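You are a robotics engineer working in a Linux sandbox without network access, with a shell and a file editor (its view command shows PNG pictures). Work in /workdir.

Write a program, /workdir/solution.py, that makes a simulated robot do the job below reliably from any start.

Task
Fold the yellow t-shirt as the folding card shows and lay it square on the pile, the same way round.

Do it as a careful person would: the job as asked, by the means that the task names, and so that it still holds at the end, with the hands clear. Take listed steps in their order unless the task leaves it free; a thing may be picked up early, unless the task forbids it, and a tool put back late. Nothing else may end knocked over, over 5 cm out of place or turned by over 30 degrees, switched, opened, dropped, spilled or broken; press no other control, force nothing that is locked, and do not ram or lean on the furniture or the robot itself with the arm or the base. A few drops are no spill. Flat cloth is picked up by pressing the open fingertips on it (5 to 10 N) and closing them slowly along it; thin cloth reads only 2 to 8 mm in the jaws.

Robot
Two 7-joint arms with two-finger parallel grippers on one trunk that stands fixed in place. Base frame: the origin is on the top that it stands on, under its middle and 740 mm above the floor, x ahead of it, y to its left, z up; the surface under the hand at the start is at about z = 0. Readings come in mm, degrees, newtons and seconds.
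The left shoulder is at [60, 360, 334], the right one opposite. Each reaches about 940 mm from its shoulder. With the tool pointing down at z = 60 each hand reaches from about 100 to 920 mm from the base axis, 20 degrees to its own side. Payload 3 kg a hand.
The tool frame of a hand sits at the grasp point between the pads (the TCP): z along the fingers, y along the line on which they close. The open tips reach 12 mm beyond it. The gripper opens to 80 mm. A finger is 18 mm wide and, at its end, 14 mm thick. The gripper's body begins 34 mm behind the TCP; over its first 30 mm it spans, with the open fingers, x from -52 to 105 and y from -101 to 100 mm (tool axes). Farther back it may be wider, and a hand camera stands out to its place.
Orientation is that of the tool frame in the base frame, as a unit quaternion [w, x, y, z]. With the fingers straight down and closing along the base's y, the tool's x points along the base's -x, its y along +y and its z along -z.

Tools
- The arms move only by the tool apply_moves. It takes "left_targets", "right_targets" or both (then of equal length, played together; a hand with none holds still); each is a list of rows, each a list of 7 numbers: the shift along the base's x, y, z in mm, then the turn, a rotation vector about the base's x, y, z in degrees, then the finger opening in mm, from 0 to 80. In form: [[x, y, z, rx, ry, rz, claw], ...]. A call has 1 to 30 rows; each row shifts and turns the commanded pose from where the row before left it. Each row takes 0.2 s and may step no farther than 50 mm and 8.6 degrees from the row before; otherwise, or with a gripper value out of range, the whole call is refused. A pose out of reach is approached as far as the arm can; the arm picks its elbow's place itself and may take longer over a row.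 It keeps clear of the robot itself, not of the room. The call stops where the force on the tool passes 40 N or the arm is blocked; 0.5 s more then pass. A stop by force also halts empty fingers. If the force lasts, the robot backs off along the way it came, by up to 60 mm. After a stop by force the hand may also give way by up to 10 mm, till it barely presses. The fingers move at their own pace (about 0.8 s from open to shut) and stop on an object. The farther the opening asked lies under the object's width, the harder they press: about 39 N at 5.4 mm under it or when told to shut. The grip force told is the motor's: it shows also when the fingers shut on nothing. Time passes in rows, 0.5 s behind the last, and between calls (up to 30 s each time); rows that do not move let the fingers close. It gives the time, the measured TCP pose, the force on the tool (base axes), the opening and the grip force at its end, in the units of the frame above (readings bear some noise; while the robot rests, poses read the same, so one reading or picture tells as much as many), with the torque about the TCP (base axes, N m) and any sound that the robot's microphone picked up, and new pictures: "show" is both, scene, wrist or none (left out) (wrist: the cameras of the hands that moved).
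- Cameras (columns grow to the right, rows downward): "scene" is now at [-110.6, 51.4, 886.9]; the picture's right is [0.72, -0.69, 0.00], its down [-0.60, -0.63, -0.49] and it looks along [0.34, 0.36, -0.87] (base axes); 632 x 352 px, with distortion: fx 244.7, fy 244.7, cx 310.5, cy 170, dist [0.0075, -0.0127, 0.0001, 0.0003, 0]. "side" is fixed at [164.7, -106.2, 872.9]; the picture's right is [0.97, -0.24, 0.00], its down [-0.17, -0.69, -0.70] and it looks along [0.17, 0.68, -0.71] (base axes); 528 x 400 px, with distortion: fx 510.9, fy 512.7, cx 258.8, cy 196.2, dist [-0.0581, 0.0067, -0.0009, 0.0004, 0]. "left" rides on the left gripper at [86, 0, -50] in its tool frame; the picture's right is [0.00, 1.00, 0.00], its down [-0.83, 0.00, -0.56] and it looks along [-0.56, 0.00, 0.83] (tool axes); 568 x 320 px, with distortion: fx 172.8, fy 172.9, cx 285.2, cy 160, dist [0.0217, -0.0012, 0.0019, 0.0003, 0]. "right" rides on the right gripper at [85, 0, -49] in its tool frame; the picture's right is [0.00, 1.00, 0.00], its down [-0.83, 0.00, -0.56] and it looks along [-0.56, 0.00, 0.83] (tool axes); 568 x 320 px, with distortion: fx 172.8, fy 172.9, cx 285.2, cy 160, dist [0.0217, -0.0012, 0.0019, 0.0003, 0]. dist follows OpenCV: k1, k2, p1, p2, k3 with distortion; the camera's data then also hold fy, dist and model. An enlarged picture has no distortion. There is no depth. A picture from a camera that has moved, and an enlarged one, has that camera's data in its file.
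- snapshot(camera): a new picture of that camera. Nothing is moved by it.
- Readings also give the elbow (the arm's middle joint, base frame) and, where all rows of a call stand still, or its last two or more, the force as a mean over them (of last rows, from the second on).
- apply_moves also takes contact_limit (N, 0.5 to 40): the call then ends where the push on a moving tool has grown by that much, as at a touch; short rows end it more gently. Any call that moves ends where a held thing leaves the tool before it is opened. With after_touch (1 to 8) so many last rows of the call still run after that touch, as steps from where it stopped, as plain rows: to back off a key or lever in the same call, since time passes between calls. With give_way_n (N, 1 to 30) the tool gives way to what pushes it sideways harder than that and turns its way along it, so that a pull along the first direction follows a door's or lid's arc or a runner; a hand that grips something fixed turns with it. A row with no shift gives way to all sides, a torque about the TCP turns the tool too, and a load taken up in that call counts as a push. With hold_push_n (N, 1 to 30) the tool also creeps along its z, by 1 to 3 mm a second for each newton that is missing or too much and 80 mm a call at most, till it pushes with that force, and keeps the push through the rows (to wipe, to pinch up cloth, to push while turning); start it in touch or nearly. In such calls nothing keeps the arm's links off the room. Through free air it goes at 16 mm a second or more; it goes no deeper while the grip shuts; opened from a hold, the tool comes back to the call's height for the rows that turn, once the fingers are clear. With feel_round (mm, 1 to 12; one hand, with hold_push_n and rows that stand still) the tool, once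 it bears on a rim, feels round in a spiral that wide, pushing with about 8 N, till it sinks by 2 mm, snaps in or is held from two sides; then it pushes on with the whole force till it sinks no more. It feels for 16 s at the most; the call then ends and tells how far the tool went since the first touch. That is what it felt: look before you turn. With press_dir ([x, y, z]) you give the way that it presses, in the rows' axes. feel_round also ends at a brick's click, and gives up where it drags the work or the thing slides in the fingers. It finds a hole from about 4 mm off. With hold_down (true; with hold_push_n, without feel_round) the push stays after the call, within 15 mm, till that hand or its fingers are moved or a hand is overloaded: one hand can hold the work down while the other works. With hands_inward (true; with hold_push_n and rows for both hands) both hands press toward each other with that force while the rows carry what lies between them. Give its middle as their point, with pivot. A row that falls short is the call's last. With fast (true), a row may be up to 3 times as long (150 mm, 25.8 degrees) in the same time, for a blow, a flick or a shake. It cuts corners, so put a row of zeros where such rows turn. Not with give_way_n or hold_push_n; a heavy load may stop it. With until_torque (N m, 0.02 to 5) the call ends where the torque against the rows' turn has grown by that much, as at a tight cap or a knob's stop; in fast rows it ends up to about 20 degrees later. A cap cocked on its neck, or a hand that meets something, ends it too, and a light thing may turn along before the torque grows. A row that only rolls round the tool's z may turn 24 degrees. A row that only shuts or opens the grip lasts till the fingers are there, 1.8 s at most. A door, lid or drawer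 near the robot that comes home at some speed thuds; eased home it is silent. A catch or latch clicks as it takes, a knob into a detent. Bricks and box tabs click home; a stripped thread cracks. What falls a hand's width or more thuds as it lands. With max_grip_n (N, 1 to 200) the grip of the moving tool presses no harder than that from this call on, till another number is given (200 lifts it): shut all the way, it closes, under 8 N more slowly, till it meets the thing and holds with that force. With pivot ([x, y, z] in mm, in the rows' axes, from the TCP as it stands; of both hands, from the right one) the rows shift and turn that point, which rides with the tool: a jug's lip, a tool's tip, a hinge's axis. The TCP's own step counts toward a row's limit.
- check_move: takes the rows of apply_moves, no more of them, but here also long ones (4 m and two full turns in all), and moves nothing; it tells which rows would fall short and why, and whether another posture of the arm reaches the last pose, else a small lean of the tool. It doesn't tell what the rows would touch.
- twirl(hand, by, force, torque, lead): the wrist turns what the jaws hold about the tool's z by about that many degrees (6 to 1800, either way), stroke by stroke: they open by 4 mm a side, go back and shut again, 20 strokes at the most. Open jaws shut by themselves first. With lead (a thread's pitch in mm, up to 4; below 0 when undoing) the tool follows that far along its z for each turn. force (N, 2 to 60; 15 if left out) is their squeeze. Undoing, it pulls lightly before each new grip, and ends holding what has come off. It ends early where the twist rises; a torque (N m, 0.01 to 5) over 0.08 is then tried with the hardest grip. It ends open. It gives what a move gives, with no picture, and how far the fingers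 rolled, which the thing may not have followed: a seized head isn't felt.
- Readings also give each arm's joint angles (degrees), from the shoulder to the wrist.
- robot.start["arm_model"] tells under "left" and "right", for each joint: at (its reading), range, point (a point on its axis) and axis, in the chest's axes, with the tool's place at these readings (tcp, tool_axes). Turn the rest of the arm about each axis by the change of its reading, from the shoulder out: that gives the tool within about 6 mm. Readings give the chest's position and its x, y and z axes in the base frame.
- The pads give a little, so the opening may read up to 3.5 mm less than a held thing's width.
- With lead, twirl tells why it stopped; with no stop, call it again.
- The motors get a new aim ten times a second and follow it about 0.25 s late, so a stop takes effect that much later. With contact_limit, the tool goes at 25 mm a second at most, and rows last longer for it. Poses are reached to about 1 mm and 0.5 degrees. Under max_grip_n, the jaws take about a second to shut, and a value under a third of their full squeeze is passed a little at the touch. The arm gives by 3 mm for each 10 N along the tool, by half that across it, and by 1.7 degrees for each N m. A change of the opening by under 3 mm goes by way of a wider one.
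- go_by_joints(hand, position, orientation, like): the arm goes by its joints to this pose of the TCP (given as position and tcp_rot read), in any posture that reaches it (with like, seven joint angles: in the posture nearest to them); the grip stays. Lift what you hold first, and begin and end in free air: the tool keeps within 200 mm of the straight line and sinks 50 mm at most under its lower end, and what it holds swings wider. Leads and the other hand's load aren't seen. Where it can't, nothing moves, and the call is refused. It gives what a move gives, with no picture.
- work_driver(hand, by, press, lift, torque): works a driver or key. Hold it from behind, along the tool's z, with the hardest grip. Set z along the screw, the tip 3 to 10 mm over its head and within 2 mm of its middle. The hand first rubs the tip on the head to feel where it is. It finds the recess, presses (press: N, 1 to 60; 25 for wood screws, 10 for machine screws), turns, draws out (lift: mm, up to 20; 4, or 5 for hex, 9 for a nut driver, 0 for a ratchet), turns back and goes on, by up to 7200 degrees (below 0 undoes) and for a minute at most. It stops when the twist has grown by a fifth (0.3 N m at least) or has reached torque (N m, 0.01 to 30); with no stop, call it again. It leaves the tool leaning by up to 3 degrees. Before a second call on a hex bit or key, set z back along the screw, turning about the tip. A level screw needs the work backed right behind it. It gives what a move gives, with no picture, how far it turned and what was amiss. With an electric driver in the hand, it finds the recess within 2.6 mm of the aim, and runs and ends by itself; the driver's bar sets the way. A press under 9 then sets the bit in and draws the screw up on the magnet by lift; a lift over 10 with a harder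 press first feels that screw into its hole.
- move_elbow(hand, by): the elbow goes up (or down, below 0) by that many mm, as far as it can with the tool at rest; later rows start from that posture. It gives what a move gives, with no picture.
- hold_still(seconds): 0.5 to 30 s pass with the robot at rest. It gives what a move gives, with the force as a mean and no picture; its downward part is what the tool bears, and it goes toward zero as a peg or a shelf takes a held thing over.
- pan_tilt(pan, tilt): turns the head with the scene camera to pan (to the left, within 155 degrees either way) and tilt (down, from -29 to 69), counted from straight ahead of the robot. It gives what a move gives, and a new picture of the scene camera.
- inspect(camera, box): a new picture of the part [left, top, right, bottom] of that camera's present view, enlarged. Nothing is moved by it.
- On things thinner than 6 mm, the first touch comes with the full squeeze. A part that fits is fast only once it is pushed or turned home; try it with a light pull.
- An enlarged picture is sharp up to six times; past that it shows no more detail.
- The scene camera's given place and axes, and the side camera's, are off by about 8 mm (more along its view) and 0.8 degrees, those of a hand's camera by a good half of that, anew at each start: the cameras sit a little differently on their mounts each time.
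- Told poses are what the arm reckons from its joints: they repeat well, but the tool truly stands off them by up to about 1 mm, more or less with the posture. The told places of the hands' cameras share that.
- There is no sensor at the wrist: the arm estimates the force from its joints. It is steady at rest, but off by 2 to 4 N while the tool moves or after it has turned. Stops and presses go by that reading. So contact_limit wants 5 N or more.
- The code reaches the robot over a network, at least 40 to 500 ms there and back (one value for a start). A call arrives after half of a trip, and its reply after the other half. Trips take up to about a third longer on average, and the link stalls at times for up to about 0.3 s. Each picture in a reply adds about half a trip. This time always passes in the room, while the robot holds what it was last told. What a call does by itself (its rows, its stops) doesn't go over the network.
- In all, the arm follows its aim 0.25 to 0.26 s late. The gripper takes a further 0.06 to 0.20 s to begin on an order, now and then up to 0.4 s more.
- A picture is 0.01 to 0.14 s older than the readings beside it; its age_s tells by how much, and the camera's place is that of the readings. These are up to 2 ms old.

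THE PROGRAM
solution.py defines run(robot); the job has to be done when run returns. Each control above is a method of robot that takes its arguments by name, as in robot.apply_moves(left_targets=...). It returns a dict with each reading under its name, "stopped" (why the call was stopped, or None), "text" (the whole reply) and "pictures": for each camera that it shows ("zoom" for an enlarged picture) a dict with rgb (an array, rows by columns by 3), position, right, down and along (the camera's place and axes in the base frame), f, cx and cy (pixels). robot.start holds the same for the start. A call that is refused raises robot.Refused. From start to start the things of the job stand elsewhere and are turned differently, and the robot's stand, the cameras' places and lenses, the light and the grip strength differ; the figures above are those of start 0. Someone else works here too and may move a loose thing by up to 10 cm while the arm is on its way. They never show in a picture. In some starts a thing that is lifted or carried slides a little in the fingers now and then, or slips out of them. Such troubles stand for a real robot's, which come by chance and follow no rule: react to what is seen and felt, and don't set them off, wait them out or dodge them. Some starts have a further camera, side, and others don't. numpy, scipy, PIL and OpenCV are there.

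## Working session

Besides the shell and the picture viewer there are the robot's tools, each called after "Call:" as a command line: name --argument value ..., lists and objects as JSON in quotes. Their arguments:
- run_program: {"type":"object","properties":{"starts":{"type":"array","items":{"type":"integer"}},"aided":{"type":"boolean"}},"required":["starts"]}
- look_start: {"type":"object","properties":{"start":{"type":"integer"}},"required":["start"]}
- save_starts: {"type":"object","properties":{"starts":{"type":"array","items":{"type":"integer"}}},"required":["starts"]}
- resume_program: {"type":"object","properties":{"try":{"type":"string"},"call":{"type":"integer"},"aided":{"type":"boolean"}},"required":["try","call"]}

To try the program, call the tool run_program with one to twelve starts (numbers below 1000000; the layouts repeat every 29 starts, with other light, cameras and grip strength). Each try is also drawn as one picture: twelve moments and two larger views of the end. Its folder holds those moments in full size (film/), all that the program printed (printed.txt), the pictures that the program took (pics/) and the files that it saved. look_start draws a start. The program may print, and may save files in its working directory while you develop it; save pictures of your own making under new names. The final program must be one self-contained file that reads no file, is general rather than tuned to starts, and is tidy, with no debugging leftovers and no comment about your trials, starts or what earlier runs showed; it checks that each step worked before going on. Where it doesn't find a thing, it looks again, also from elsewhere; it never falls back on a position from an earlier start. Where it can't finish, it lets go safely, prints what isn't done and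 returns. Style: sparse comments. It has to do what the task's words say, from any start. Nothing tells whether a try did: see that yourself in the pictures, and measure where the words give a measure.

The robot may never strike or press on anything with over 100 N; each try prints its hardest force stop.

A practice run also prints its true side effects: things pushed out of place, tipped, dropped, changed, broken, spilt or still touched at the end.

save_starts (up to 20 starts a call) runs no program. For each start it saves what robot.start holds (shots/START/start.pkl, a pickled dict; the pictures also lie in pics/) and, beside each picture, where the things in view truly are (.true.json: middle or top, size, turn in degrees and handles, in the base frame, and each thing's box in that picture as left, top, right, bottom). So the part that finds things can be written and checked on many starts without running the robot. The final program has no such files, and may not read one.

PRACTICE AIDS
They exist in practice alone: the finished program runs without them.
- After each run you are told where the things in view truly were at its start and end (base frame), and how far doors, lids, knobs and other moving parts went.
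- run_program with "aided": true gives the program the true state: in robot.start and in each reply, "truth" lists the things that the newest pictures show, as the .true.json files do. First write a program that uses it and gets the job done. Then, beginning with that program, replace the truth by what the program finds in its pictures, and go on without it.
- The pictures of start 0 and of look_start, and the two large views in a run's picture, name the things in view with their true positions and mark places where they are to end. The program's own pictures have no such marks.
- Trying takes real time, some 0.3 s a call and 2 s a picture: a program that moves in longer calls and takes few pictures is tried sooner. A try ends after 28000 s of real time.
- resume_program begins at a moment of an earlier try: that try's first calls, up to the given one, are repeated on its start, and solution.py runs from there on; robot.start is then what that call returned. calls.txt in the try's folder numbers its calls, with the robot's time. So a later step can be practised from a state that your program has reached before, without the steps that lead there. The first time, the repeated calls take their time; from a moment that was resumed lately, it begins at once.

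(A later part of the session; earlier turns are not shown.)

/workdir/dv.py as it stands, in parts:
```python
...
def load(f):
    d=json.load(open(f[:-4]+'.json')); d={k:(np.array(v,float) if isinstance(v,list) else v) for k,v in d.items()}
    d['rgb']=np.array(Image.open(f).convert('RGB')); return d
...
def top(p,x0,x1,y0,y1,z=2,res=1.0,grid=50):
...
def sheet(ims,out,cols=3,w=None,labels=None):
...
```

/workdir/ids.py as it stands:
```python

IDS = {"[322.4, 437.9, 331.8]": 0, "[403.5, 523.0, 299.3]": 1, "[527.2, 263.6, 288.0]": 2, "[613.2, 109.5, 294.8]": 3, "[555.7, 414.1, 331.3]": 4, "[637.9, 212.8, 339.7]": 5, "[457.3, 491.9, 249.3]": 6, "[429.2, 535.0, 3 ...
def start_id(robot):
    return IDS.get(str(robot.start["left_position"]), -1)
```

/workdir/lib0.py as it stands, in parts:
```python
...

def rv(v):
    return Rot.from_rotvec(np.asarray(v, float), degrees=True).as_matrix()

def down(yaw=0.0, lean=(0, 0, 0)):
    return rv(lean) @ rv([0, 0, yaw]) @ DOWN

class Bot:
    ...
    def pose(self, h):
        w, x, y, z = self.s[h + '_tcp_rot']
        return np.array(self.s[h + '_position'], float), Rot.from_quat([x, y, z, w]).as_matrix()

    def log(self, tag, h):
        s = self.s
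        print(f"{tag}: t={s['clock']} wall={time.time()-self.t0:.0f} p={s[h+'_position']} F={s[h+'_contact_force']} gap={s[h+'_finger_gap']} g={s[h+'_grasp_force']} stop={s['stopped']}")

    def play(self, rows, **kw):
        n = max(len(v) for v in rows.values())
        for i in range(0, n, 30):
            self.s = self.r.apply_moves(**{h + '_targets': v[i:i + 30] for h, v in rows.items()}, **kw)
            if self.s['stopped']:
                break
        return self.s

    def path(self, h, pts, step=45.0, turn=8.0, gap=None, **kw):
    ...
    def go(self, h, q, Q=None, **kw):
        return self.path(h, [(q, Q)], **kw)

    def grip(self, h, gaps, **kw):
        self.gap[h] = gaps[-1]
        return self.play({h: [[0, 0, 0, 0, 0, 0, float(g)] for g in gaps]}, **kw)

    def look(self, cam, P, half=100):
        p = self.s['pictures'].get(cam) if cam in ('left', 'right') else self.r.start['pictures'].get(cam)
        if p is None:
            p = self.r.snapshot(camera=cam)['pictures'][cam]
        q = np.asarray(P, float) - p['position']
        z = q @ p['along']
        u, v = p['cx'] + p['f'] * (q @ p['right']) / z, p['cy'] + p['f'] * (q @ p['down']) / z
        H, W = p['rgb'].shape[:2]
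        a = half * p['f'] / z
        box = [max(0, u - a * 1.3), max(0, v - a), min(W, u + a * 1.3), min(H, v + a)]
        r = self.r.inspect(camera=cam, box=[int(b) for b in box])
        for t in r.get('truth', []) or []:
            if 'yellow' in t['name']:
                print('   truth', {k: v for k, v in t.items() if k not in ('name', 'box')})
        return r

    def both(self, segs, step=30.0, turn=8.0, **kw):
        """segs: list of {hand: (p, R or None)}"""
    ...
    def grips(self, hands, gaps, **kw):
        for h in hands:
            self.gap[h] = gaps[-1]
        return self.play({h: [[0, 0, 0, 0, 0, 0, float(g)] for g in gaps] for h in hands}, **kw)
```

View /workdir/pics/s.png

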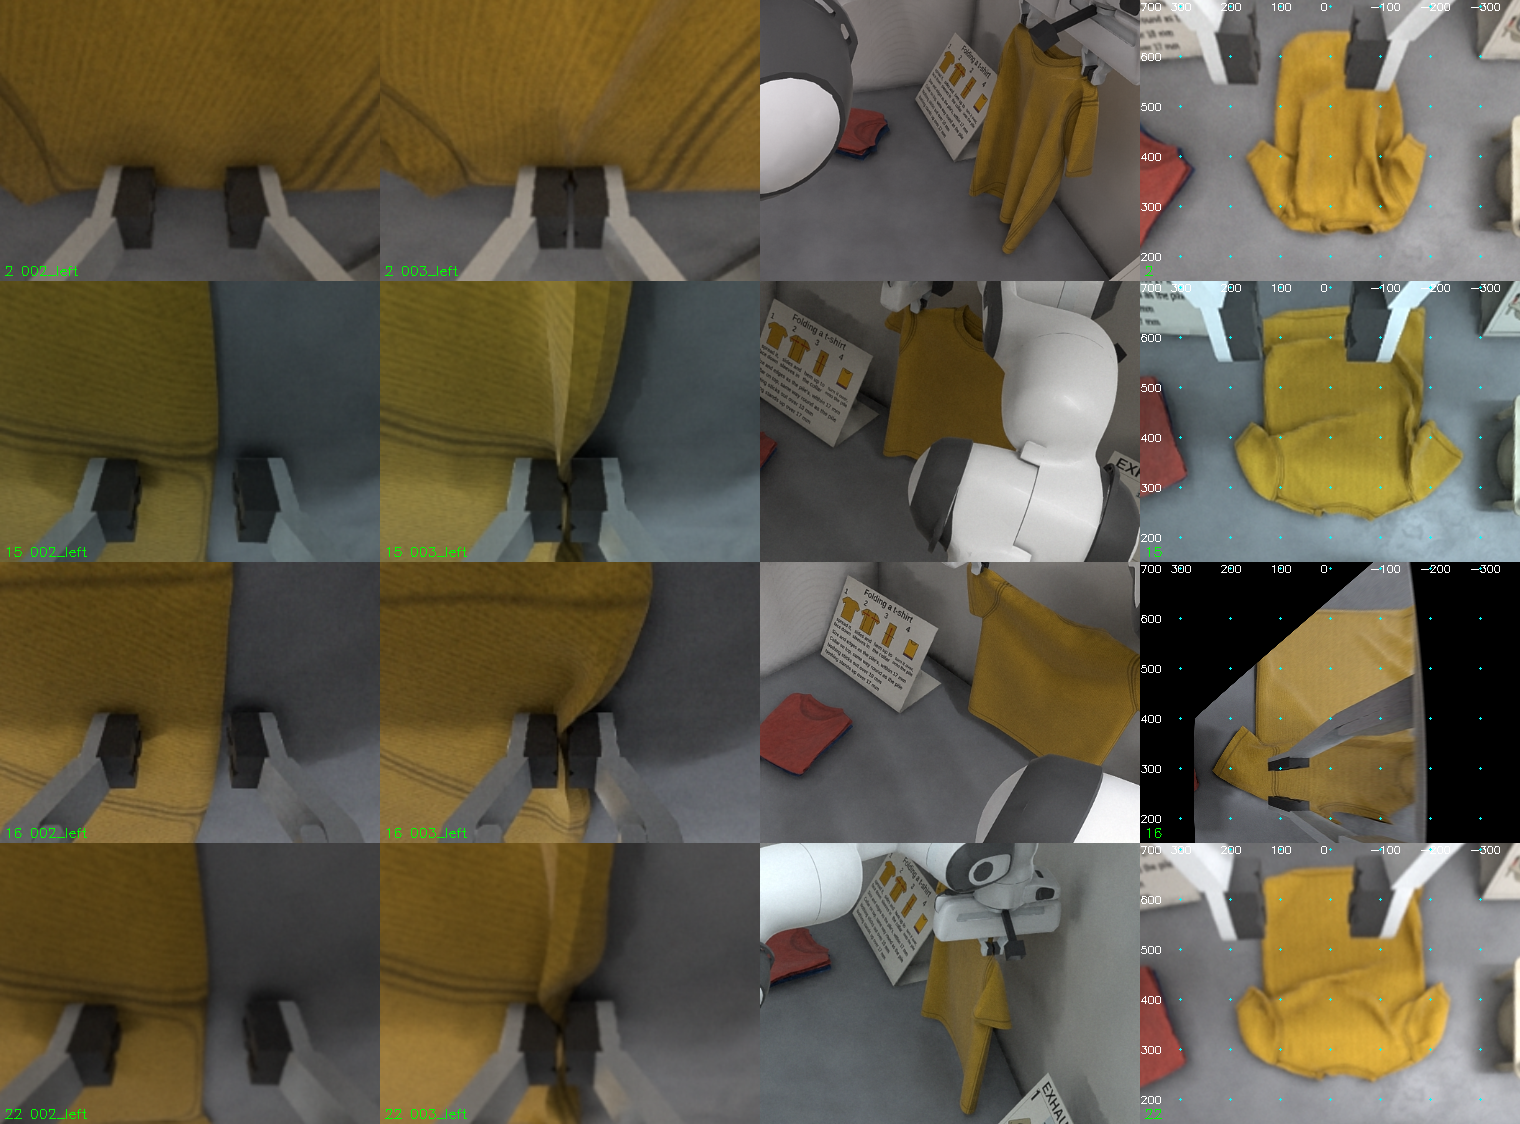

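```bash
cd /workdir; cat runs/008_start16/calls.txt; python3 - <<'E'
s=open('lib0.py').read()
s=s.replace('''        print(f"{tag}:''','''        note(f"{tag}:''').replace("stop={s['stopped']}","stop={str(s['stopped'])[:90]}").replace("print('   truth'","note('   truth'")
s=s.replace("def rv(v):","def note(*a):\n    with open('log.txt', 'a') as f:\n        print(*a, file=f)\n\ndef rv(v):")
open('lib0.py','w').write(s)
E
cat > e4.py <<'E'

def un(v):
    v = np.asarray(v, float); return v / np.linalg.norm(v)
def P3(p, z):
    return np.array([p[0], p[1], z], float)
def yaw_for(n, near):
    y = np.degrees(np.arctan2(n[1], n[0])) - 90
    return y + 180 * np.round((near - y) / 180)
H = ('left', 'right'); S = {'left': 1, 'right': -1}
PARK = {'left': [380, 420, 380], 'right': [380, -360, 380]}

def truth(b, name='yellow'):
    for t in b.s.get('truth', []):
        if name in t['name']:
            return t

def view(b, tag, y=0, x=500):
    p = {h: b.pose(h)[0] for h in H}
    b.both([{h: (P3(p[h], max(p[h][2], 150)), None) for h in H}, {h: (PARK[h], down(0)) for h in H}], step=45)
    b.go('left', [x, y, 400], down(0, [0, 25, 0]), gap=80, show='wrist')
    t = truth(b); note(tag, {k: t[k] for k in ('own_corners', 'neck', 'top_z', 'lies_open')})
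    b.log(tag, 'left')
    return t

def pinch(b, G, gap=30, out=4, slide=True):
    """G: {hand: (edge point, outward normal, yaw)}; returns the held points"""
    C = {h: np.array(e[:2]) + np.array(n) * (out - gap / 2) for h, (e, n, y) in G.items()}
    for h in G: b.gap[h] = gap
    b.both([{h: (P3(C[h], 200), down(G[h][2])) for h in G}, {h: (P3(C[h], 60), None) for h in G}, {h: (P3(C[h], 19), None) for h in G}], step=45)
    [b.log('near', h) for h in G]
    b.grips(list(G), [gap] * 3, hold_push_n=7)
    [b.log('press', h) for h in G]
    k = 3
    rows = {h: [[*(-np.array(G[h][1]) * gap / 2 / k * slide), 0, 0, 0, 0, gap * (1 - (i + 1) / k)] for i in range(k)] + [[0] * 7] for h in G}
    for h in G: b.gap[h] = 0
    b.play(rows, hold_push_n=7, show='wrist')
    [b.log('shut', h) for h in G]
    note(b.s['text'].split('chest axes')[-1][50:])
    return {h: b.pose(h)[0][:2] for h in G}

def fold(b, A, B, zend=26, k=0.95, rel=36):
    segs = []
    for s in (0.12, 0.3, 0.45, 0.55, 0.7, 0.88, 1.0):
        segs.append({h: (P3(A[h] + (B[h] - A[h]) * s, zend + k * np.linalg.norm(B[h] - A[h]) * min(s, 1 - s)), None) for h in A})
    b.both(segs, step=25, show='wrist'); [b.log('folded', h) for h in A]
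    b.grips(list(A), [rel, rel])
    b.both([{h: (P3(B[h], 120), None) for h in A}], step=30)

def mirror(p, o, n):
    return p - 2 * ((p - o) @ n) * n

VAR = {2: dict(), 5: dict(slide=False), 8: dict(sl='mid'), 10: dict(sl='top'), 11: dict(one=True), 12: dict(sl='mid', one=True),
       13: dict(gv=215), 22: dict(gv=185, sl='mid')}
def run(robot):
    b = Bot(robot)
    c = dict(gv=200, slide=True, sl='tip', one=False); c.update(VAR[start_id(robot)])
    O = np.array([205., -16]); a = np.radians(4.1)
    U = np.array([np.cos(a), np.sin(a)]); V = np.array([-np.sin(a), np.cos(a)])
    v = c['gv']; ut = np.interp(v, [66, 140, 252], [440, 411, 346])
    G = {}
    for h in H:
        n = U * np.cos(np.radians(30)) + S[h] * V * np.sin(np.radians(30))
        G[h] = (O + ut * U + S[h] * v * V, n, yaw_for(n, -60 * S[h]))
    A = pinch(b, G, slide=c['slide'])
    half = np.linalg.norm(A['left'] - A['right']) / 2
    lane = 0
    R2 = {h: down(-90 * S[h]) for h in H}
    P = lambda x, z, RR=None: {h: ([x, lane + S[h] * half, z], RR[h] if RR else None) for h in H}
    b.both([P(580, 80), P(600, 250, R2), P(660, 410), P(690, 410)], step=30); [b.log('hang', h) for h in H]
    b.both([P(680, 375), P(560, 280), P(420, 150), P(340, 70), P(305, 50), P(290, 30)], step=25); [b.log('laid', h) for h in H]
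    b.grips(H, [36, 36])
    t = view(b, 'flipped')
    for side in ('left', 'right'):
        oc = np.array(t['own_corners'])[:, :2]; neck = np.array(t['neck'][:2])
        if side == 'left':
            O = (oc[0] + oc[1]) / 2; U = un(neck - O)
        hem, tip = (oc[0], oc[3]) if side == 'left' else (oc[1], oc[2])
        V = np.array([U[1], -U[0]]) * S[side]
        near, far = side, ('right' if side == 'left' else 'left')
        cuff = un(-88 * U - 48 * V); nc = un(-48 * U + 88 * V)
        if c['sl'] == 'top' or side == 'right':
            n = un(112 * U + 65 * V); e = tip + 45 * un(65 * U - 112 * V); yw = yaw_for(n, 60 * S[side])
        else:
            n = nc; e = tip + cuff * (22 if c['sl'] == 'tip' else 50); yw = yaw_for(n, 0)
        G = {near: (e, n, yw), far: (hem + 18 * U, V, yaw_for(V, 0))}
        for hs in ([[near], [far]] if c['one'] else [[near, far]]):
            if hs == [far]:
                t = view(b, 'half')
                hem2 = np.array(t['own_corners'])[0 if side == 'left' else 1, :2]
                A = pinch(b, {far: (hem2 + 18 * U, V, yaw_for(V, 0))}, slide=c['slide'])
                B = {far: mirror(hem + 18 * U - 26 * V, O + 92 * V, V)}
            else:
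                if len(hs) == 1: b.go(far, PARK[far], down(0))
                A = pinch(b, {h: G[h] for h in hs}, slide=c['slide'])
                B = {h: mirror(A[h], O + 92 * V, V) for h in A}
            fold(b, A, B)
        t = view(b, side + ' folded')
    V = np.array([U[1], -U[0]])
    oc = np.array(t['own_corners'])[:, :2]; neck = np.array(t['neck'][:2])
    O = O + U * (((oc[0] + oc[1]) / 2 - O) @ U)
    b.go('left', PARK['left'], down(0))
    A = pinch(b, {h: (O + S[h] * 72 * V, -U, yaw_for(U, -90 * S[h])) for h in H}, slide=c['slide'])
    L = (neck - O) @ U
    fold(b, A, {h: mirror(A[h], O + U * (L / 2 + 0), U) for h in H}, zend=32)
    t = view(b, 'hem folded')
    neck = np.array(t['neck'][:2])
    b.go('left', [420, 380, 330], down(0, [0, 25, 0]), show='wrist')
    red = truth(b, 'red'); note(red)
    A = pinch(b, {'left': (neck, U, yaw_for(U, -90))}, gap=44, slide=c['slide'])['left']
    pa = np.radians(red['yaw'] + 90); D = np.array([np.cos(pa), np.sin(pa)]); pc = np.array(red['centre'][:2])
    yp = red['yaw']; ax = np.array([-D[1], D[0], 0])
    b.path('left', [(P3(A - U * 30, 90), None), (P3(A - U * 130, 220), None), (P3(A - U * 170, 290), None)], step=25, show='both')
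    b.look('side', P3(A - U * 170, 170), 200)
    Q = lambda s, z, l: (P3(pc + D * s, z), down(yp, ax * l))
    b.path('left', [Q(-40, 300, 15), Q(-115, 290, 30)], step=25); b.log('over', 'left')
    b.path('left', [Q(-110, 245, 30), Q(-30, 175, 25), Q(45, 100, 15), Q(75, 75, 10), Q(82, 68, 10)], step=20, show='both'); b.log('laid', 'left')
    b.grip('left', [44, 44])
    b.path('left', [Q(100, 160, 10), (P3(pc + [70, 0], 300), down(0, [0, 25, 0]))], gap=44, show='both')
    t = truth(b); note('end', t)
E
cat lib0.py ids.py e4.py > solution.py
```

```text
1 3.4 s apply_moves
2 4.7 s apply_moves
3 6.8 s apply_moves
4 11.2 s apply_moves
5 11.3 s inspect
6 17.0 s apply_moves
7 18.5 s apply_moves
8 21.1 s apply_moves
```

Call:
run_program --starts '[2,5,8,10,11,12,13,22]' --aided true

```text
start 2: the program ran to its end; ended at 108 s after 44 calls; force stops 0; side effects: none; picture: runs/009_start2/film.png
truly, at the start (base frame, mm): yellow t-shirt middle [436.0, 1.0, 2.0], its own corners (two of the hem, then the upper outer ends) [[193.0, 150.0, 2.0], [217.0, -182.0, 2.0], [568.0, -243.0, 3.0], [533.0, 260.0, 3.0]], the middle of its top edge [639.0, 15.0, 2.0], 100% lying open; folding card middle [676.0, 372.0, 107.0], turned -86.0 degrees; folded red t-shirt middle [343.0, 393.0, 31.0], turned -120.0 degrees; folded blue t-shirt middle [352.0, 395.0, 10.0], turned -123.0 degrees; leaflet middle [689.0, -500.0, 133.0], turned -90.0 degrees; small wire guard middle [350.0, -410.0, 77.0], turned -90.0 degrees; black thumb nut middle [436.0, -496.0, 70.0], turned -90.0 degrees; spinner nut middle [350.0, -410.0, 61.0], turned -90.0 degrees; cracked propeller middle [350.0, -410.0, 40.0], turned -70.0 degrees; exhaust fan middle [350.0, -410.0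, 37.0], turned -90.0 degrees; black thumb nut middle [264.0, -324.0, 70.0], turned -90.0 degrees
truly, at the end (base frame, mm): yellow t-shirt middle [336.0, 409.0, 58.0], its own corners (two of the hem, then the upper outer ends) [[367.0, 435.0, 56.0], [292.0, 319.0, 43.0], [212.0, 412.0, 21.0], [314.0, 545.0, 7.0]], the middle of its top edge [302.0, 410.0, 69.0], 26% lying open; folded red t-shirt middle [343.0, 393.0, 31.0], turned -120.0 degrees; folded blue t-shirt middle [352.0, 395.0, 10.0], turned -123.0 degrees; small wire guard middle [350.0, -410.0, 77.0], turned -90.0 degrees; spinner nut middle [350.0, -410.0, 61.0], turned -90.0 degrees; black thumb nut middle [264.0, -324.0, 70.0], turned -90.0 degrees; black thumb nut middle [436.0, -496.0, 70.0], turned -90.0 degrees; cracked propeller middle [350.0, -410.0, 40.0], turned -70.0 degrees; exhaust fan middle [350.0, -410.0, 37.0], turned -90.0 degrees; folding card middle [686.0, 373.0, 107.0], turned -85.0 degrees; leaflet middle [689.0, -500.0, 133.0], turned -90.0 degrees

start 5: the program ran to its end; ended at 115 s after 43 calls; force stops 0; side effects: none; picture: runs/009_start5/film.png
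truly, at the start (base frame, mm): yellow t-shirt middle [436.0, 0.0, 2.0], its own corners (two of the hem, then the upper outer ends) [[193.0, 150.0, 2.0], [217.0, -182.0, 2.0], [568.0, -243.0, 3.0], [533.0, 260.0, 3.0]], the middle of its top edge [639.0, 15.0, 2.0], 100% lying open; folding card middle [672.0, 443.0, 107.0], turned -90.0 degrees; small wire guard middle [350.0, -410.0, 77.0], turned -90.0 degrees; black thumb nut middle [264.0, -324.0, 70.0], turned -90.0 degrees; cracked propeller middle [350.0, -410.0, 40.0], turned -70.0 degrees; exhaust fan middle [350.0, -410.0, 37.0], turned -90.0 degrees; black thumb nut middle [436.0, -496.0, 70.0], turned -90.0 degrees; leaflet middle [689.0, -500.0, 133.0], turned -90.0 degrees
truly, at the end (base frame, mm): yellow t-shirt middle [331.0, 372.0, 58.0], its own corners (two of the hem, then the upper outer ends) [[359.0, 407.0, 43.0], [351.0, 322.0, 49.0], [235.0, 286.0, 19.0], [200.0, 421.0, 14.0]], the middle of its top edge [345.0, 365.0, 105.0], 29% lying open; folded red t-shirt middle [343.0, 375.0, 31.0], turned -101.0 degrees; folded blue t-shirt middle [353.0, 373.0, 10.0], turned -104.0 degrees; small wire guard middle [350.0, -410.0, 77.0], turned -90.0 degrees; black thumb nut middle [264.0, -324.0, 70.0], turned -90.0 degrees; black thumb nut middle [436.0, -496.0, 70.0], turned -90.0 degrees; cracked propeller middle [350.0, -410.0, 40.0], turned -70.0 degrees; folding card middle [672.0, 443.0, 107.0], turned -90.0 degrees; exhaust fan middle [350.0, -410.0, 37.0], turned -90.0 degrees; leaflet middle [689.0, -500.0, 133.0], turned -90.0 degrees

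start 8: the program ran to its end; ended at 113 s after 45 calls; force stops 8, the hardest at 43 N; side effects: none; picture: runs/009_start8/film.png
truly, at the start (base frame, mm): yellow t-shirt middle [436.0, 0.0, 2.0], its own corners (two of the hem, then the upper outer ends) [[193.0, 150.0, 2.0], [217.0, -182.0, 2.0], [568.0, -243.0, 3.0], [533.0, 260.0, 3.0]], the middle of its top edge [639.0, 15.0, 2.0], 100% lying open; small wire guard middle [350.0, -410.0, 77.0], turned -90.0 degrees; spinner nut middle [350.0, -410.0, 61.0], turned -90.0 degrees; black thumb nut middle [264.0, -324.0, 70.0], turned -90.0 degrees; cracked propeller middle [350.0, -410.0, 40.0], turned -70.0 degrees; exhaust fan middle [350.0, -410.0, 37.0], turned -90.0 degrees; black thumb nut middle [436.0, -496.0, 70.0], turned -90.0 degrees; folded red t-shirt middle [422.0, 392.0, 31.0], turned -78.0 degrees; folded blue t-shirt middle [432.0, 404.0, 10.0], turned -81.0 degrees; folding card middle [684.0, 407.0, 107.0], turned -92.0 degrees; leaflet middle [689.0, -500.0, 133.0], turned -90.0 degrees
truly, at the end (base frame, mm): yellow t-shirt middle [436.0, 0.0, 2.0], its own corners (two of the hem, then the upper outer ends) [[193.0, 150.0, 2.0], [217.0, -182.0, 2.0], [568.0, -243.0, 3.0], [533.0, 260.0, 3.0]], the middle of its top edge [639.0, 15.0, 2.0], 100% lying open; folded red t-shirt middle [425.0, 390.0, 31.0], turned -79.0 degrees; folded blue t-shirt middle [432.0, 406.0, 10.0], turned -80.0 degrees; black thumb nut middle [264.0, -324.0, 70.0], turned -90.0 degrees; small wire guard middle [350.0, -410.0, 77.0], turned -90.0 degrees; spinner nut middle [350.0, -410.0, 61.0], turned -90.0 degrees; cracked propeller middle [350.0, -410.0, 40.0], turned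 -70.0 degrees; exhaust fan middle [350.0, -410.0, 37.0], turned -90.0 degrees; folding card middle [690.0, 411.0, 107.0], turned -91.0 degrees

start 10: the program ran to its end; ended at 128 s after 43 calls; force stops 4, the hardest at 50 N; side effects: pressed on wallx+ with the arm or base; picture: runs/009_start10/film.png
truly, at the start (base frame, mm): yellow t-shirt middle [436.0, 0.0, 2.0], its own corners (two of the hem, then the upper outer ends) [[193.0, 150.0, 2.0], [217.0, -182.0, 2.0], [568.0, -243.0, 3.0], [533.0, 260.0, 3.0]], the middle of its top edge [639.0, 15.0, 2.0], 100% lying open; folding card middle [664.0, 400.0, 107.0], turned -98.0 degrees; small wire guard middle [350.0, -410.0, 77.0], turned -90.0 degrees; black thumb nut middle [264.0, -324.0, 70.0], turned -90.0 degrees; spinner nut middle [350.0, -410.0, 61.0], turned -90.0 degrees; cracked propeller middle [350.0, -410.0, 40.0], turned -70.0 degrees; exhaust fan middle [350.0, -410.0, 37.0], turned -90.0 degrees; black thumb nut middle [436.0, -496.0, 70.0], turned -90.0 degrees; folded red t-shirt middle [335.0, 371.0, 31.0], turned -100.0 degrees; folded blue t-shirt middle [345.0, 368.0, 10.0], turned -102.0 degrees; leaflet middle [689.0, -500.0, 133.0], turned -90.0 degrees
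truly, at the end (base frame, mm): yellow t-shirt middle [336.0, 366.0, 63.0], its own corners (two of the hem, then the upper outer ends) [[395.0, 313.0, 43.0], [318.0, 259.0, 23.0], [302.0, 328.0, 96.0], [280.0, 456.0, 43.0]], the middle of its top edge [377.0, 354.0, 92.0], 22% lying open; folded red t-shirt middle [335.0, 371.0, 31.0], turned -100.0 degrees; folded blue t-shirt middle [345.0, 368.0, 10.0], turned -102.0 degrees; small wire guard middle [350.0, -410.0, 77.0], turned -90.0 degrees; black thumb nut middle [264.0, -324.0, 70.0], turned -90.0 degrees; black thumb nut middle [436.0, -496.0, 70.0], turned -90.0 degrees; cracked propeller middle [350.0, -410.0, 40.0], turned -70.0 degrees; exhaust fan middle [350.0, -410.0, 37.0], turned -90.0 degrees; folding card middle [703.0, 395.0, 107.0], turned -88.0 degrees

start 11: the program ran to its end; ended at 170 s after 61 calls; force stops 0; side effects: none; picture: runs/009_start11/film.png
truly, at the start (base frame, mm): yellow t-shirt middle [436.0, 1.0, 2.0], its own corners (two of the hem, then the upper outer ends) [[193.0, 150.0, 2.0], [217.0, -182.0, 2.0], [568.0, -243.0, 3.0], [533.0, 260.0, 3.0]], the middle of its top edge [639.0, 15.0, 2.0], 100% lying open; folding card middle [665.0, 418.0, 107.0], turned -89.0 degrees; small wire guard middle [350.0, -410.0, 77.0], turned -90.0 degrees; black thumb nut middle [436.0, -496.0, 70.0], turned -90.0 degrees; cracked propeller middle [350.0, -410.0, 40.0], turned -70.0 degrees; exhaust fan middle [350.0, -410.0, 37.0], turned -90.0 degrees; black thumb nut middle [264.0, -324.0, 70.0], turned -90.0 degrees; leaflet middle [689.0, -500.0, 133.0], turned -90.0 degrees; folded red t-shirt middle [347.0, 392.0, 31.0], turned -94.0 degrees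; folded blue t-shirt middle [357.0, 391.0, 10.0], turned -97.0 degrees
truly, at the end (base frame, mm): yellow t-shirt middle [280.0, 337.0, 53.0], its own corners (two of the hem, then the upper outer ends) [[391.0, 271.0, 15.0], [288.0, 208.0, 2.0], [265.0, 246.0, 7.0], [218.0, 358.0, 8.0]], the middle of its top edge [238.0, 380.0, 67.0], 23% lying open; black thumb nut middle [264.0, -324.0, 70.0], turned -90.0 degrees; folded red t-shirt middle [347.0, 392.0, 31.0], turned -94.0 degrees; folded blue t-shirt middle [357.0, 391.0, 10.0], turned -97.0 degrees; small wire guard middle [350.0, -410.0, 77.0], turned -90.0 degrees; cracked propeller middle [350.0, -410.0, 40.0], turned -70.0 degrees; exhaust fan middle [350.0, -410.0, 37.0], turned -90.0 degrees; folding card middle [677.0, 427.0, 107.0], turned -86.0 degrees; black thumb nut middle [436.0, -496.0, 70.0], turned -90.0 degrees

start 12: the program ran to its end; ended at 141 s after 61 calls; force stops 0; side effects: none; picture: runs/009_start12/film.png
truly, at the start (base frame, mm): yellow t-shirt middle [436.0, 0.0, 2.0], its own corners (two of the hem, then the upper outer ends) [[193.0, 150.0, 2.0], [217.0, -182.0, 2.0], [568.0, -243.0, 3.0], [533.0, 260.0, 3.0]], the middle of its top edge [639.0, 15.0, 2.0], 100% lying open; folding card middle [642.0, 457.0, 107.0], turned -88.0 degrees; leaflet middle [689.0, -500.0, 133.0], turned -90.0 degrees; small wire guard middle [350.0, -410.0, 77.0], turned -90.0 degrees; folded red t-shirt middle [342.0, 416.0, 31.0], turned -102.0 degrees; black thumb nut middle [436.0, -496.0, 70.0], turned -90.0 degrees; spinner nut middle [350.0, -410.0, 61.0], turned -90.0 degrees; folded blue t-shirt middle [351.0, 415.0, 10.0], turned -105.0 degrees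; cracked propeller middle [350.0, -410.0, 40.0], turned -70.0 degrees; exhaust fan middle [350.0, -410.0, 37.0], turned -90.0 degrees; black thumb nut middle [264.0, -324.0, 70.0], turned -90.0 degrees
truly, at the end (base frame, mm): yellow t-shirt middle [334.0, 406.0, 62.0], its own corners (two of the hem, then the upper outer ends) [[335.0, 463.0, 43.0], [236.0, 337.0, 20.0], [256.0, 360.0, 46.0], [398.0, 433.0, 79.0]], the middle of its top edge [402.0, 399.0, 52.0], 21% lying open; folded red t-shirt middle [342.0, 416.0, 31.0], turned -102.0 degrees; folded blue t-shirt middle [351.0, 415.0, 10.0], turned -105.0 degrees; small wire guard middle [350.0, -410.0, 77.0], turned -90.0 degrees; spinner nut middle [350.0, -410.0, 61.0], turned -90.0 degrees; folding card middle [642.0, 457.0, 107.0], turned -88.0 degrees; black thumb nut middle [264.0, -324.0, 70.0], turned -90.0 degrees; black thumb nut middle [436.0, -496.0, 70.0], turned -90.0 degrees; cracked propeller middle [350.0, -410.0, 40.0], turned -70.0 degrees; exhaust fan middle [350.0, -410.0, 37.0], turned -90.0 degrees

start 13: the program ran to its end; ended at 103 s after 45 calls; force stops 9, the hardest at 53 N; side effects: pressed on wallx+ with the arm or base; picture: runs/009_start13/film.png
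truly, at the start (base frame, mm): yellow t-shirt middle [436.0, 0.0, 2.0], its own corners (two of the hem, then the upper outer ends) [[193.0, 150.0, 2.0], [217.0, -182.0, 2.0], [568.0, -243.0, 3.0], [533.0, 260.0, 3.0]], the middle of its top edge [639.0, 15.0, 2.0], 100% lying open; folding card middle [668.0, 418.0, 107.0], turned -96.0 degrees; leaflet middle [689.0, -500.0, 133.0], turned -90.0 degrees; small wire guard middle [350.0, -410.0, 77.0], turned -90.0 degrees; black thumb nut middle [436.0, -496.0, 70.0], turned -90.0 degrees; cracked propeller middle [350.0, -410.0, 40.0], turned -70.0 degrees; exhaust fan middle [350.0, -410.0, 37.0], turned -90.0 degrees; folded red t-shirt middle [351.0, 371.0, 31.0], turned -88.0 degrees; black thumb nut middle [264.0, -324.0, 70.0], turned -90.0 degrees; folded blue t-shirt middle [361.0, 376.0, 10.0], turned -91.0 degrees
truly, at the end (base frame, mm): yellow t-shirt middle [433.0, 29.0, 2.0], its own corners (two of the hem, then the upper outer ends) [[193.0, 181.0, 2.0], [214.0, -151.0, 2.0], [558.0, -217.0, 2.0], [536.0, 285.0, 3.0]], the middle of its top edge [634.0, 39.0, 2.0], 100% lying open; folded red t-shirt middle [351.0, 371.0, 31.0], turned -88.0 degrees; folded blue t-shirt middle [361.0, 376.0, 10.0], turned -91.0 degrees; black thumb nut middle [264.0, -324.0, 70.0], turned -90.0 degrees; folding card middle [681.0, 418.0, 107.0], turned -92.0 degrees; small wire guard middle [350.0, -410.0, 77.0], turned -90.0 degrees; cracked propeller middle [350.0, -410.0, 40.0], turned -70.0 degrees; exhaust fan middle [350.0, -410.0, 37.0], turned -90.0 degrees; black thumb nut middle [436.0, -496.0, 70.0], turned -90.0 degrees

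start 22: the program ran to its end; ended at 127 s after 43 calls; force stops 0; side effects: none; picture: runs/009_start22/film.png
truly, at the start (base frame, mm): yellow t-shirt middle [436.0, 0.0, 2.0], its own corners (two of the hem, then the upper outer ends) [[193.0, 150.0, 2.0], [217.0, -182.0, 2.0], [568.0, -243.0, 3.0], [533.0, 260.0, 3.0]], the middle of its top edge [639.0, 15.0, 2.0], 100% lying open; folding card middle [652.0, 431.0, 107.0], turned -81.0 degrees; leaflet middle [689.0, -500.0, 133.0], turned -90.0 degrees; small wire guard middle [350.0, -410.0, 77.0], turned -90.0 degrees; black thumb nut middle [436.0, -496.0, 70.0], turned -90.0 degrees; cracked propeller middle [350.0, -410.0, 40.0], turned -70.0 degrees; exhaust fan middle [350.0, -410.0, 37.0], turned -90.0 degrees; black thumb nut middle [264.0, -324.0, 70.0], turned -90.0 degrees; folded red t-shirt middle [341.0, 397.0, 31.0], turned -67.0 degrees; folded blue t-shirt middle [348.0, 404.0, 10.0], turned -69.0 degrees
truly, at the end (base frame, mm): yellow t-shirt middle [328.0, 370.0, 58.0], its own corners (two of the hem, then the upper outer ends) [[349.0, 481.0, 43.0], [357.0, 323.0, 50.0], [342.0, 203.0, 6.0], [461.0, 449.0, 48.0]], the middle of its top edge [236.0, 359.0, 68.0], 29% lying open; folded red t-shirt middle [341.0, 397.0, 31.0], turned -67.0 degrees; folded blue t-shirt middle [348.0, 404.0, 10.0], turned -69.0 degrees; small wire guard middle [350.0, -410.0, 77.0], turned -90.0 degrees; folding card middle [652.0, 431.0, 107.0], turned -81.0 degrees; black thumb nut middle [264.0, -324.0, 70.0], turned -90.0 degrees; black thumb nut middle [436.0, -496.0, 70.0], turned -90.0 degrees; cracked propeller middle [350.0, -410.0, 40.0], turned -70.0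 degrees; exhaust fan middle [350.0, -410.0, 37.0], turned -90.0 degrees; leaflet middle [689.0, -500.0, 133.0], turned -90.0 degrees
```

```bash
cd /workdir; cut -c1-170 runs/009_start2/log.txt | grep -v '^$' | grep -v -E '^(near|press)' | head -50; grep -h -m2 'stop=stopped' runs/009_start{8,10,13}/log.txt | cut -c1-200; cat > st.py <<'E'
import sys
from dv import *
run=sys.argv[1]; ims=[];lab=[]
for s in sys.argv[2:]:
    row=[]
    for f in sorted(glob.glob(f'runs/{run}_start{s}/pics/*_left.png'))[1:]:
        p=load(f)
        if p['along'][2]<-0.97 and p['position'][2]>340 and abs(p['position'][1])<100: row.append(top(p,150,730,-320,320,res=2.2,grid=100));lab.append(f'{s} '+f[-12:-9])
    if len(row)>4: lab=lab[:-len(row)]+[lab[-len(row):][i] for i in (0,1,2,4,5)]; row=[row[i] for i in (0,1,2,4,5)]
    else: row.append(top(p,100,680,100,740,z=60,res=2.2,grid=100)); lab.append('end')
    ims+=row
sheet(ims,'pics/s.png',5,labels=lab)
E
python3 st.py 009 2 5 22 11 12
```

```text
shut: t=6.4 wall=20 p=[546.0, 195.4, 15.1] F=[2.8, 1.6, 9.1] gap=3.1 g=41.8 stop=None
shut: t=6.4 wall=20 p=[571.9, -177.5, 15.8] F=[1.1, 2.9, 5.6] gap=3.1 g=40.9 stop=None
0.0, 1.0]]
hang: t=10.7 wall=48 p=[688.2, 187.4, 407.3] F=[-0.5, 3.4, 2.3] gap=2.8 g=41.5 stop=None
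hang: t=10.7 wall=48 p=[689.0, -187.2, 407.6] F=[-0.2, 3.7, 1.5] gap=2.8 g=41.0 stop=None
laid: t=16.6 wall=80 p=[290.6, 186.4, 29.6] F=[-0.2, 2.8, 4.1] gap=2.8 g=41.2 stop=None
laid: t=16.6 wall=80 p=[290.7, -187.3, 29.9] F=[0.5, 3.4, 2.8] gap=2.8 g=41.5 stop=None
flipped {'own_corners': [[637.0, 168.0, 2.0], [639.0, -158.0, 3.0], [295.0, -243.0, 11.0], [295.0, 243.0, 15.0]], 'neck': [351.0, -2.0, 6.0], 'top_z': 42.0, 'lies_open': 
flipped: t=23.0 wall=95 p=[500.2, 0.0, 399.5] F=[-0.1, 1.5, -1.1] gap=80.0 g=0.0 stop=None
shut: t=27.9 wall=100 p=[412.6, 79.8, 308.4] F=[2.0, 1.5, -0.3] gap=0.0 g=28.3 stop=None
shut: t=27.9 wall=100 p=[414.8, -73.0, 106.8] F=[-1.0, 2.8, 0.8] gap=0.0 g=32.1 stop=None
0]]
folded: t=30.6 wall=105 p=[412.6, 80.9, 260.6] F=[-0.6, 0.3, 0.5] gap=0.0 g=28.9 stop=None
folded: t=30.6 wall=105 p=[414.0, -69.8, 103.4] F=[-0.5, 3.1, 1.5] gap=0.0 g=31.4 stop=None
left folded {'own_corners': [[637.0, 168.0, 2.0], [639.0, -158.0, 3.0], [295.0, -243.0, 11.0], [295.0, 243.0, 15.0]], 'neck': [351.0, -2.0, 6.0], 'top_z': 42.0, 'lies_ope
left folded: t=36.0 wall=109 p=[412.1, 82.8, 247.8] F=[0.3, -2.3, -0.3] gap=80.0 g=0.0 stop=None
shut: t=40.6 wall=112 p=[417.9, -69.7, 140.2] F=[-0.6, 2.0, 2.1] gap=0.0 g=31.8 stop=None
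shut: t=40.6 wall=112 p=[412.2, 93.9, 232.9] F=[-0.8, -0.7, -0.5] gap=0.0 g=29.1 stop=None
0]]
folded: t=42.2 wall=116 p=[417.9, -71.7, 92.8] F=[-0.1, 3.0, 0.9] gap=0.0 g=31.5 stop=None
folded: t=42.2 wall=116 p=[412.9, 80.3, 185.7] F=[1.6, 0.9, 1.0] gap=0.0 g=29.4 stop=None
right folded {'own_corners': [[637.0, 168.0, 2.0], [639.0, -158.0, 3.0], [295.0, -243.0, 11.0], [295.0, 243.0, 15.0]], 'neck': [351.0, -2.0, 6.0], 'top_z': 42.0, 'lies_op
right folded: t=50.8 wall=122 p=[500.1, -0.2, 399.3] F=[2.2, 0.7, -0.7] gap=80.0 g=0.0 stop=None
shut: t=61.0 wall=142 p=[612.1, 76.4, 14.9] F=[1.9, 3.2, 6.3] gap=2.2 g=8.0 stop=None
shut: t=61.0 wall=142 p=[615.5, -66.7, 14.5] F=[2.1, 3.4, 5.5] gap=3.1 g=11.4 stop=None
0.0, 1.0]]
folded: t=65.2 wall=164 p=[372.7, 70.9, 30.6] F=[0.2, 5.4, 2.6] gap=2.2 g=8.1 stop=None
folded: t=65.2 wall=164 p=[375.4, -72.7, 28.7] F=[0.5, 2.8, 1.5] gap=3.1 g=11.0 stop=None
hem folded {'own_corners': [[417.0, 84.0, 21.0], [434.0, -58.0, 19.0], [301.0, -243.0, 9.0], [301.0, 242.0, 15.0]], 'neck': [353.0, -3.0, 7.0], 'top_z': 42.0, 'lies_open'
hem folded: t=74.8 wall=190 p=[501.2, -0.2, 399.0] F=[-0.2, 0.4, -0.6] gap=80.0 g=0.1 stop=None
{'name': 'folded red t-shirt', 'centre': [343.0, 393.0, 31.0], 'size': [189.0, 229.0, 21.0], 'yaw': -120.0, 'tilt': 0, 'foot_top_z': [21.0, 42.0]}
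shut: t=86.3 wall=215 p=[392.6, -0.9, 17.8] F=[-1.1, 3.1, 7.3] gap=5.6 g=7.7 stop=None
0.0, 1.0]]
   truth {'centre': [554.0, 5.0, 174.0], 'corners': [[469.0, -22.0, 92.0], [570.0, -97.0, 173.0], [657.0, -7.0, 197.0], [512.0, 111.0, 89.0]], 'top_z': 288.0, 'own_corner
over: t=97.1 wall=273 p=[242.5, 450.2, 288.9] F=[0.4, 4.8, 1.5] gap=5.0 g=5.7 stop=None
laid: t=101.5 wall=304 p=[413.9, 351.6, 68.4] F=[-0.8, 3.3, 4.8] gap=5.3 g=6.3 stop=None
end {'name': 'yellow t-shirt', 'centre': [336.0, 409.0, 58.0], 'corners': [[200.0, 369.0, 33.0], [347.0, 309.0, 64.0], [436.0, 391.0, 55.0], [325.0, 557.0, 4.0]], 'top_z'
near: t=3.7 wall=2 p=[557.2, 203.9, 50.3] F=[2.1, -0.6, -1.8] gap=29.7 g=0.0 stop=stopped in row 14 (left hand): the force on the tool passed its limit at 40 N (the reading
near: t=3.7 wall=2 p=[585.2, -184.3, 48.9] F=[1.4, 1.4, 0.2] gap=29.7 g=0.1 stop=stopped in row 14 (left hand): the force on the tool passed its limit at 40 N (the reading
folded: t=34.0 wall=110 p=[426.6, 76.1, 90.6] F=[-0.4, 0.7, 0.8] gap=0.0 g=0.1 stop=stopped in row 12 (left hand): the force on the tool passed its limit at 50 N (the reading
folded: t=34.0 wall=110 p=[419.1, -39.3, 52.4] F=[-0.7, 0.5, 1.1] gap=0.0 g=28.3 stop=stopped in row 12 (left hand): the force on the tool passed its limit at 50 N (the reading
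near: t=3.4 wall=2 p=[547.3, 217.9, 81.3] F=[0.0, -2.1, -0.2] gap=29.8 g=0.1 stop=stopped in row 14 (left hand): the force on the tool passed its limit at 40 N (the reading
near: t=3.4 wall=2 p=[576.5, -199.0, 79.7] F=[0.0, -2.4, -5.8] gap=29.8 g=0.0 stop=stopped in row 14 (left hand): the force on the tool passed its limit at 40 N (the reading
```

View /workdir/pics/s.png

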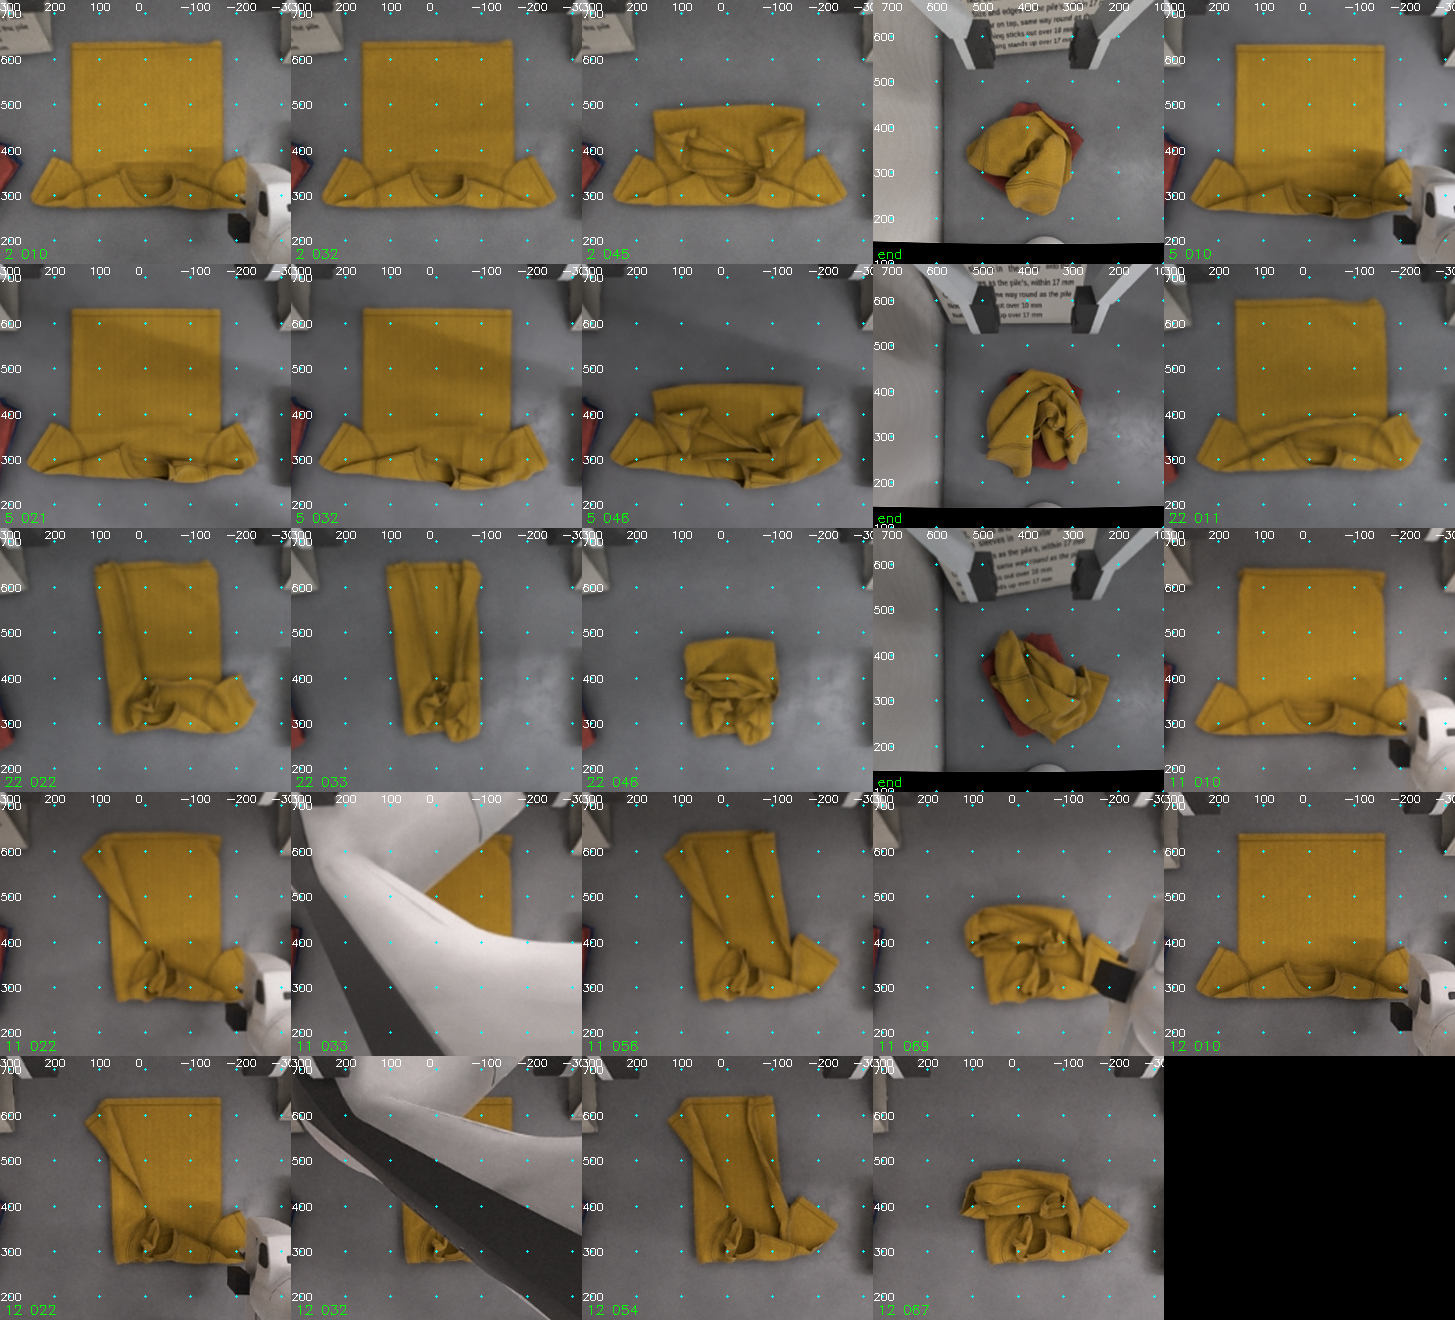

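```bash
cd /workdir; ls runs/008_start16/film; python3 - <<'E'
from dv import *
fs=sorted(glob.glob('runs/008_start16/film/*.png'))[5:11]
ims=[np.array(Image.open(f).convert('RGB')) for f in fs]; print(ims[0].shape)
ims+=[load(sorted(glob.glob(f'runs/009_start{s}/pics/*zoom.png'))[-1])['rgb'] for s in (22,12)]
ims.append(load('runs/008_start16/pics/007_left.png')['rgb'])
sheet(ims,'pics/s.png',3,w=480)
E
```

```text
00_0s.png
01_0s.png
02_7s.png
03_7s.png
04_7s.png
05_17s.png
06_17s.png
07_21s.png
08_21s.png
09_21s.png
10_21s.png
11_21s.png
(400, 640, 3)
```

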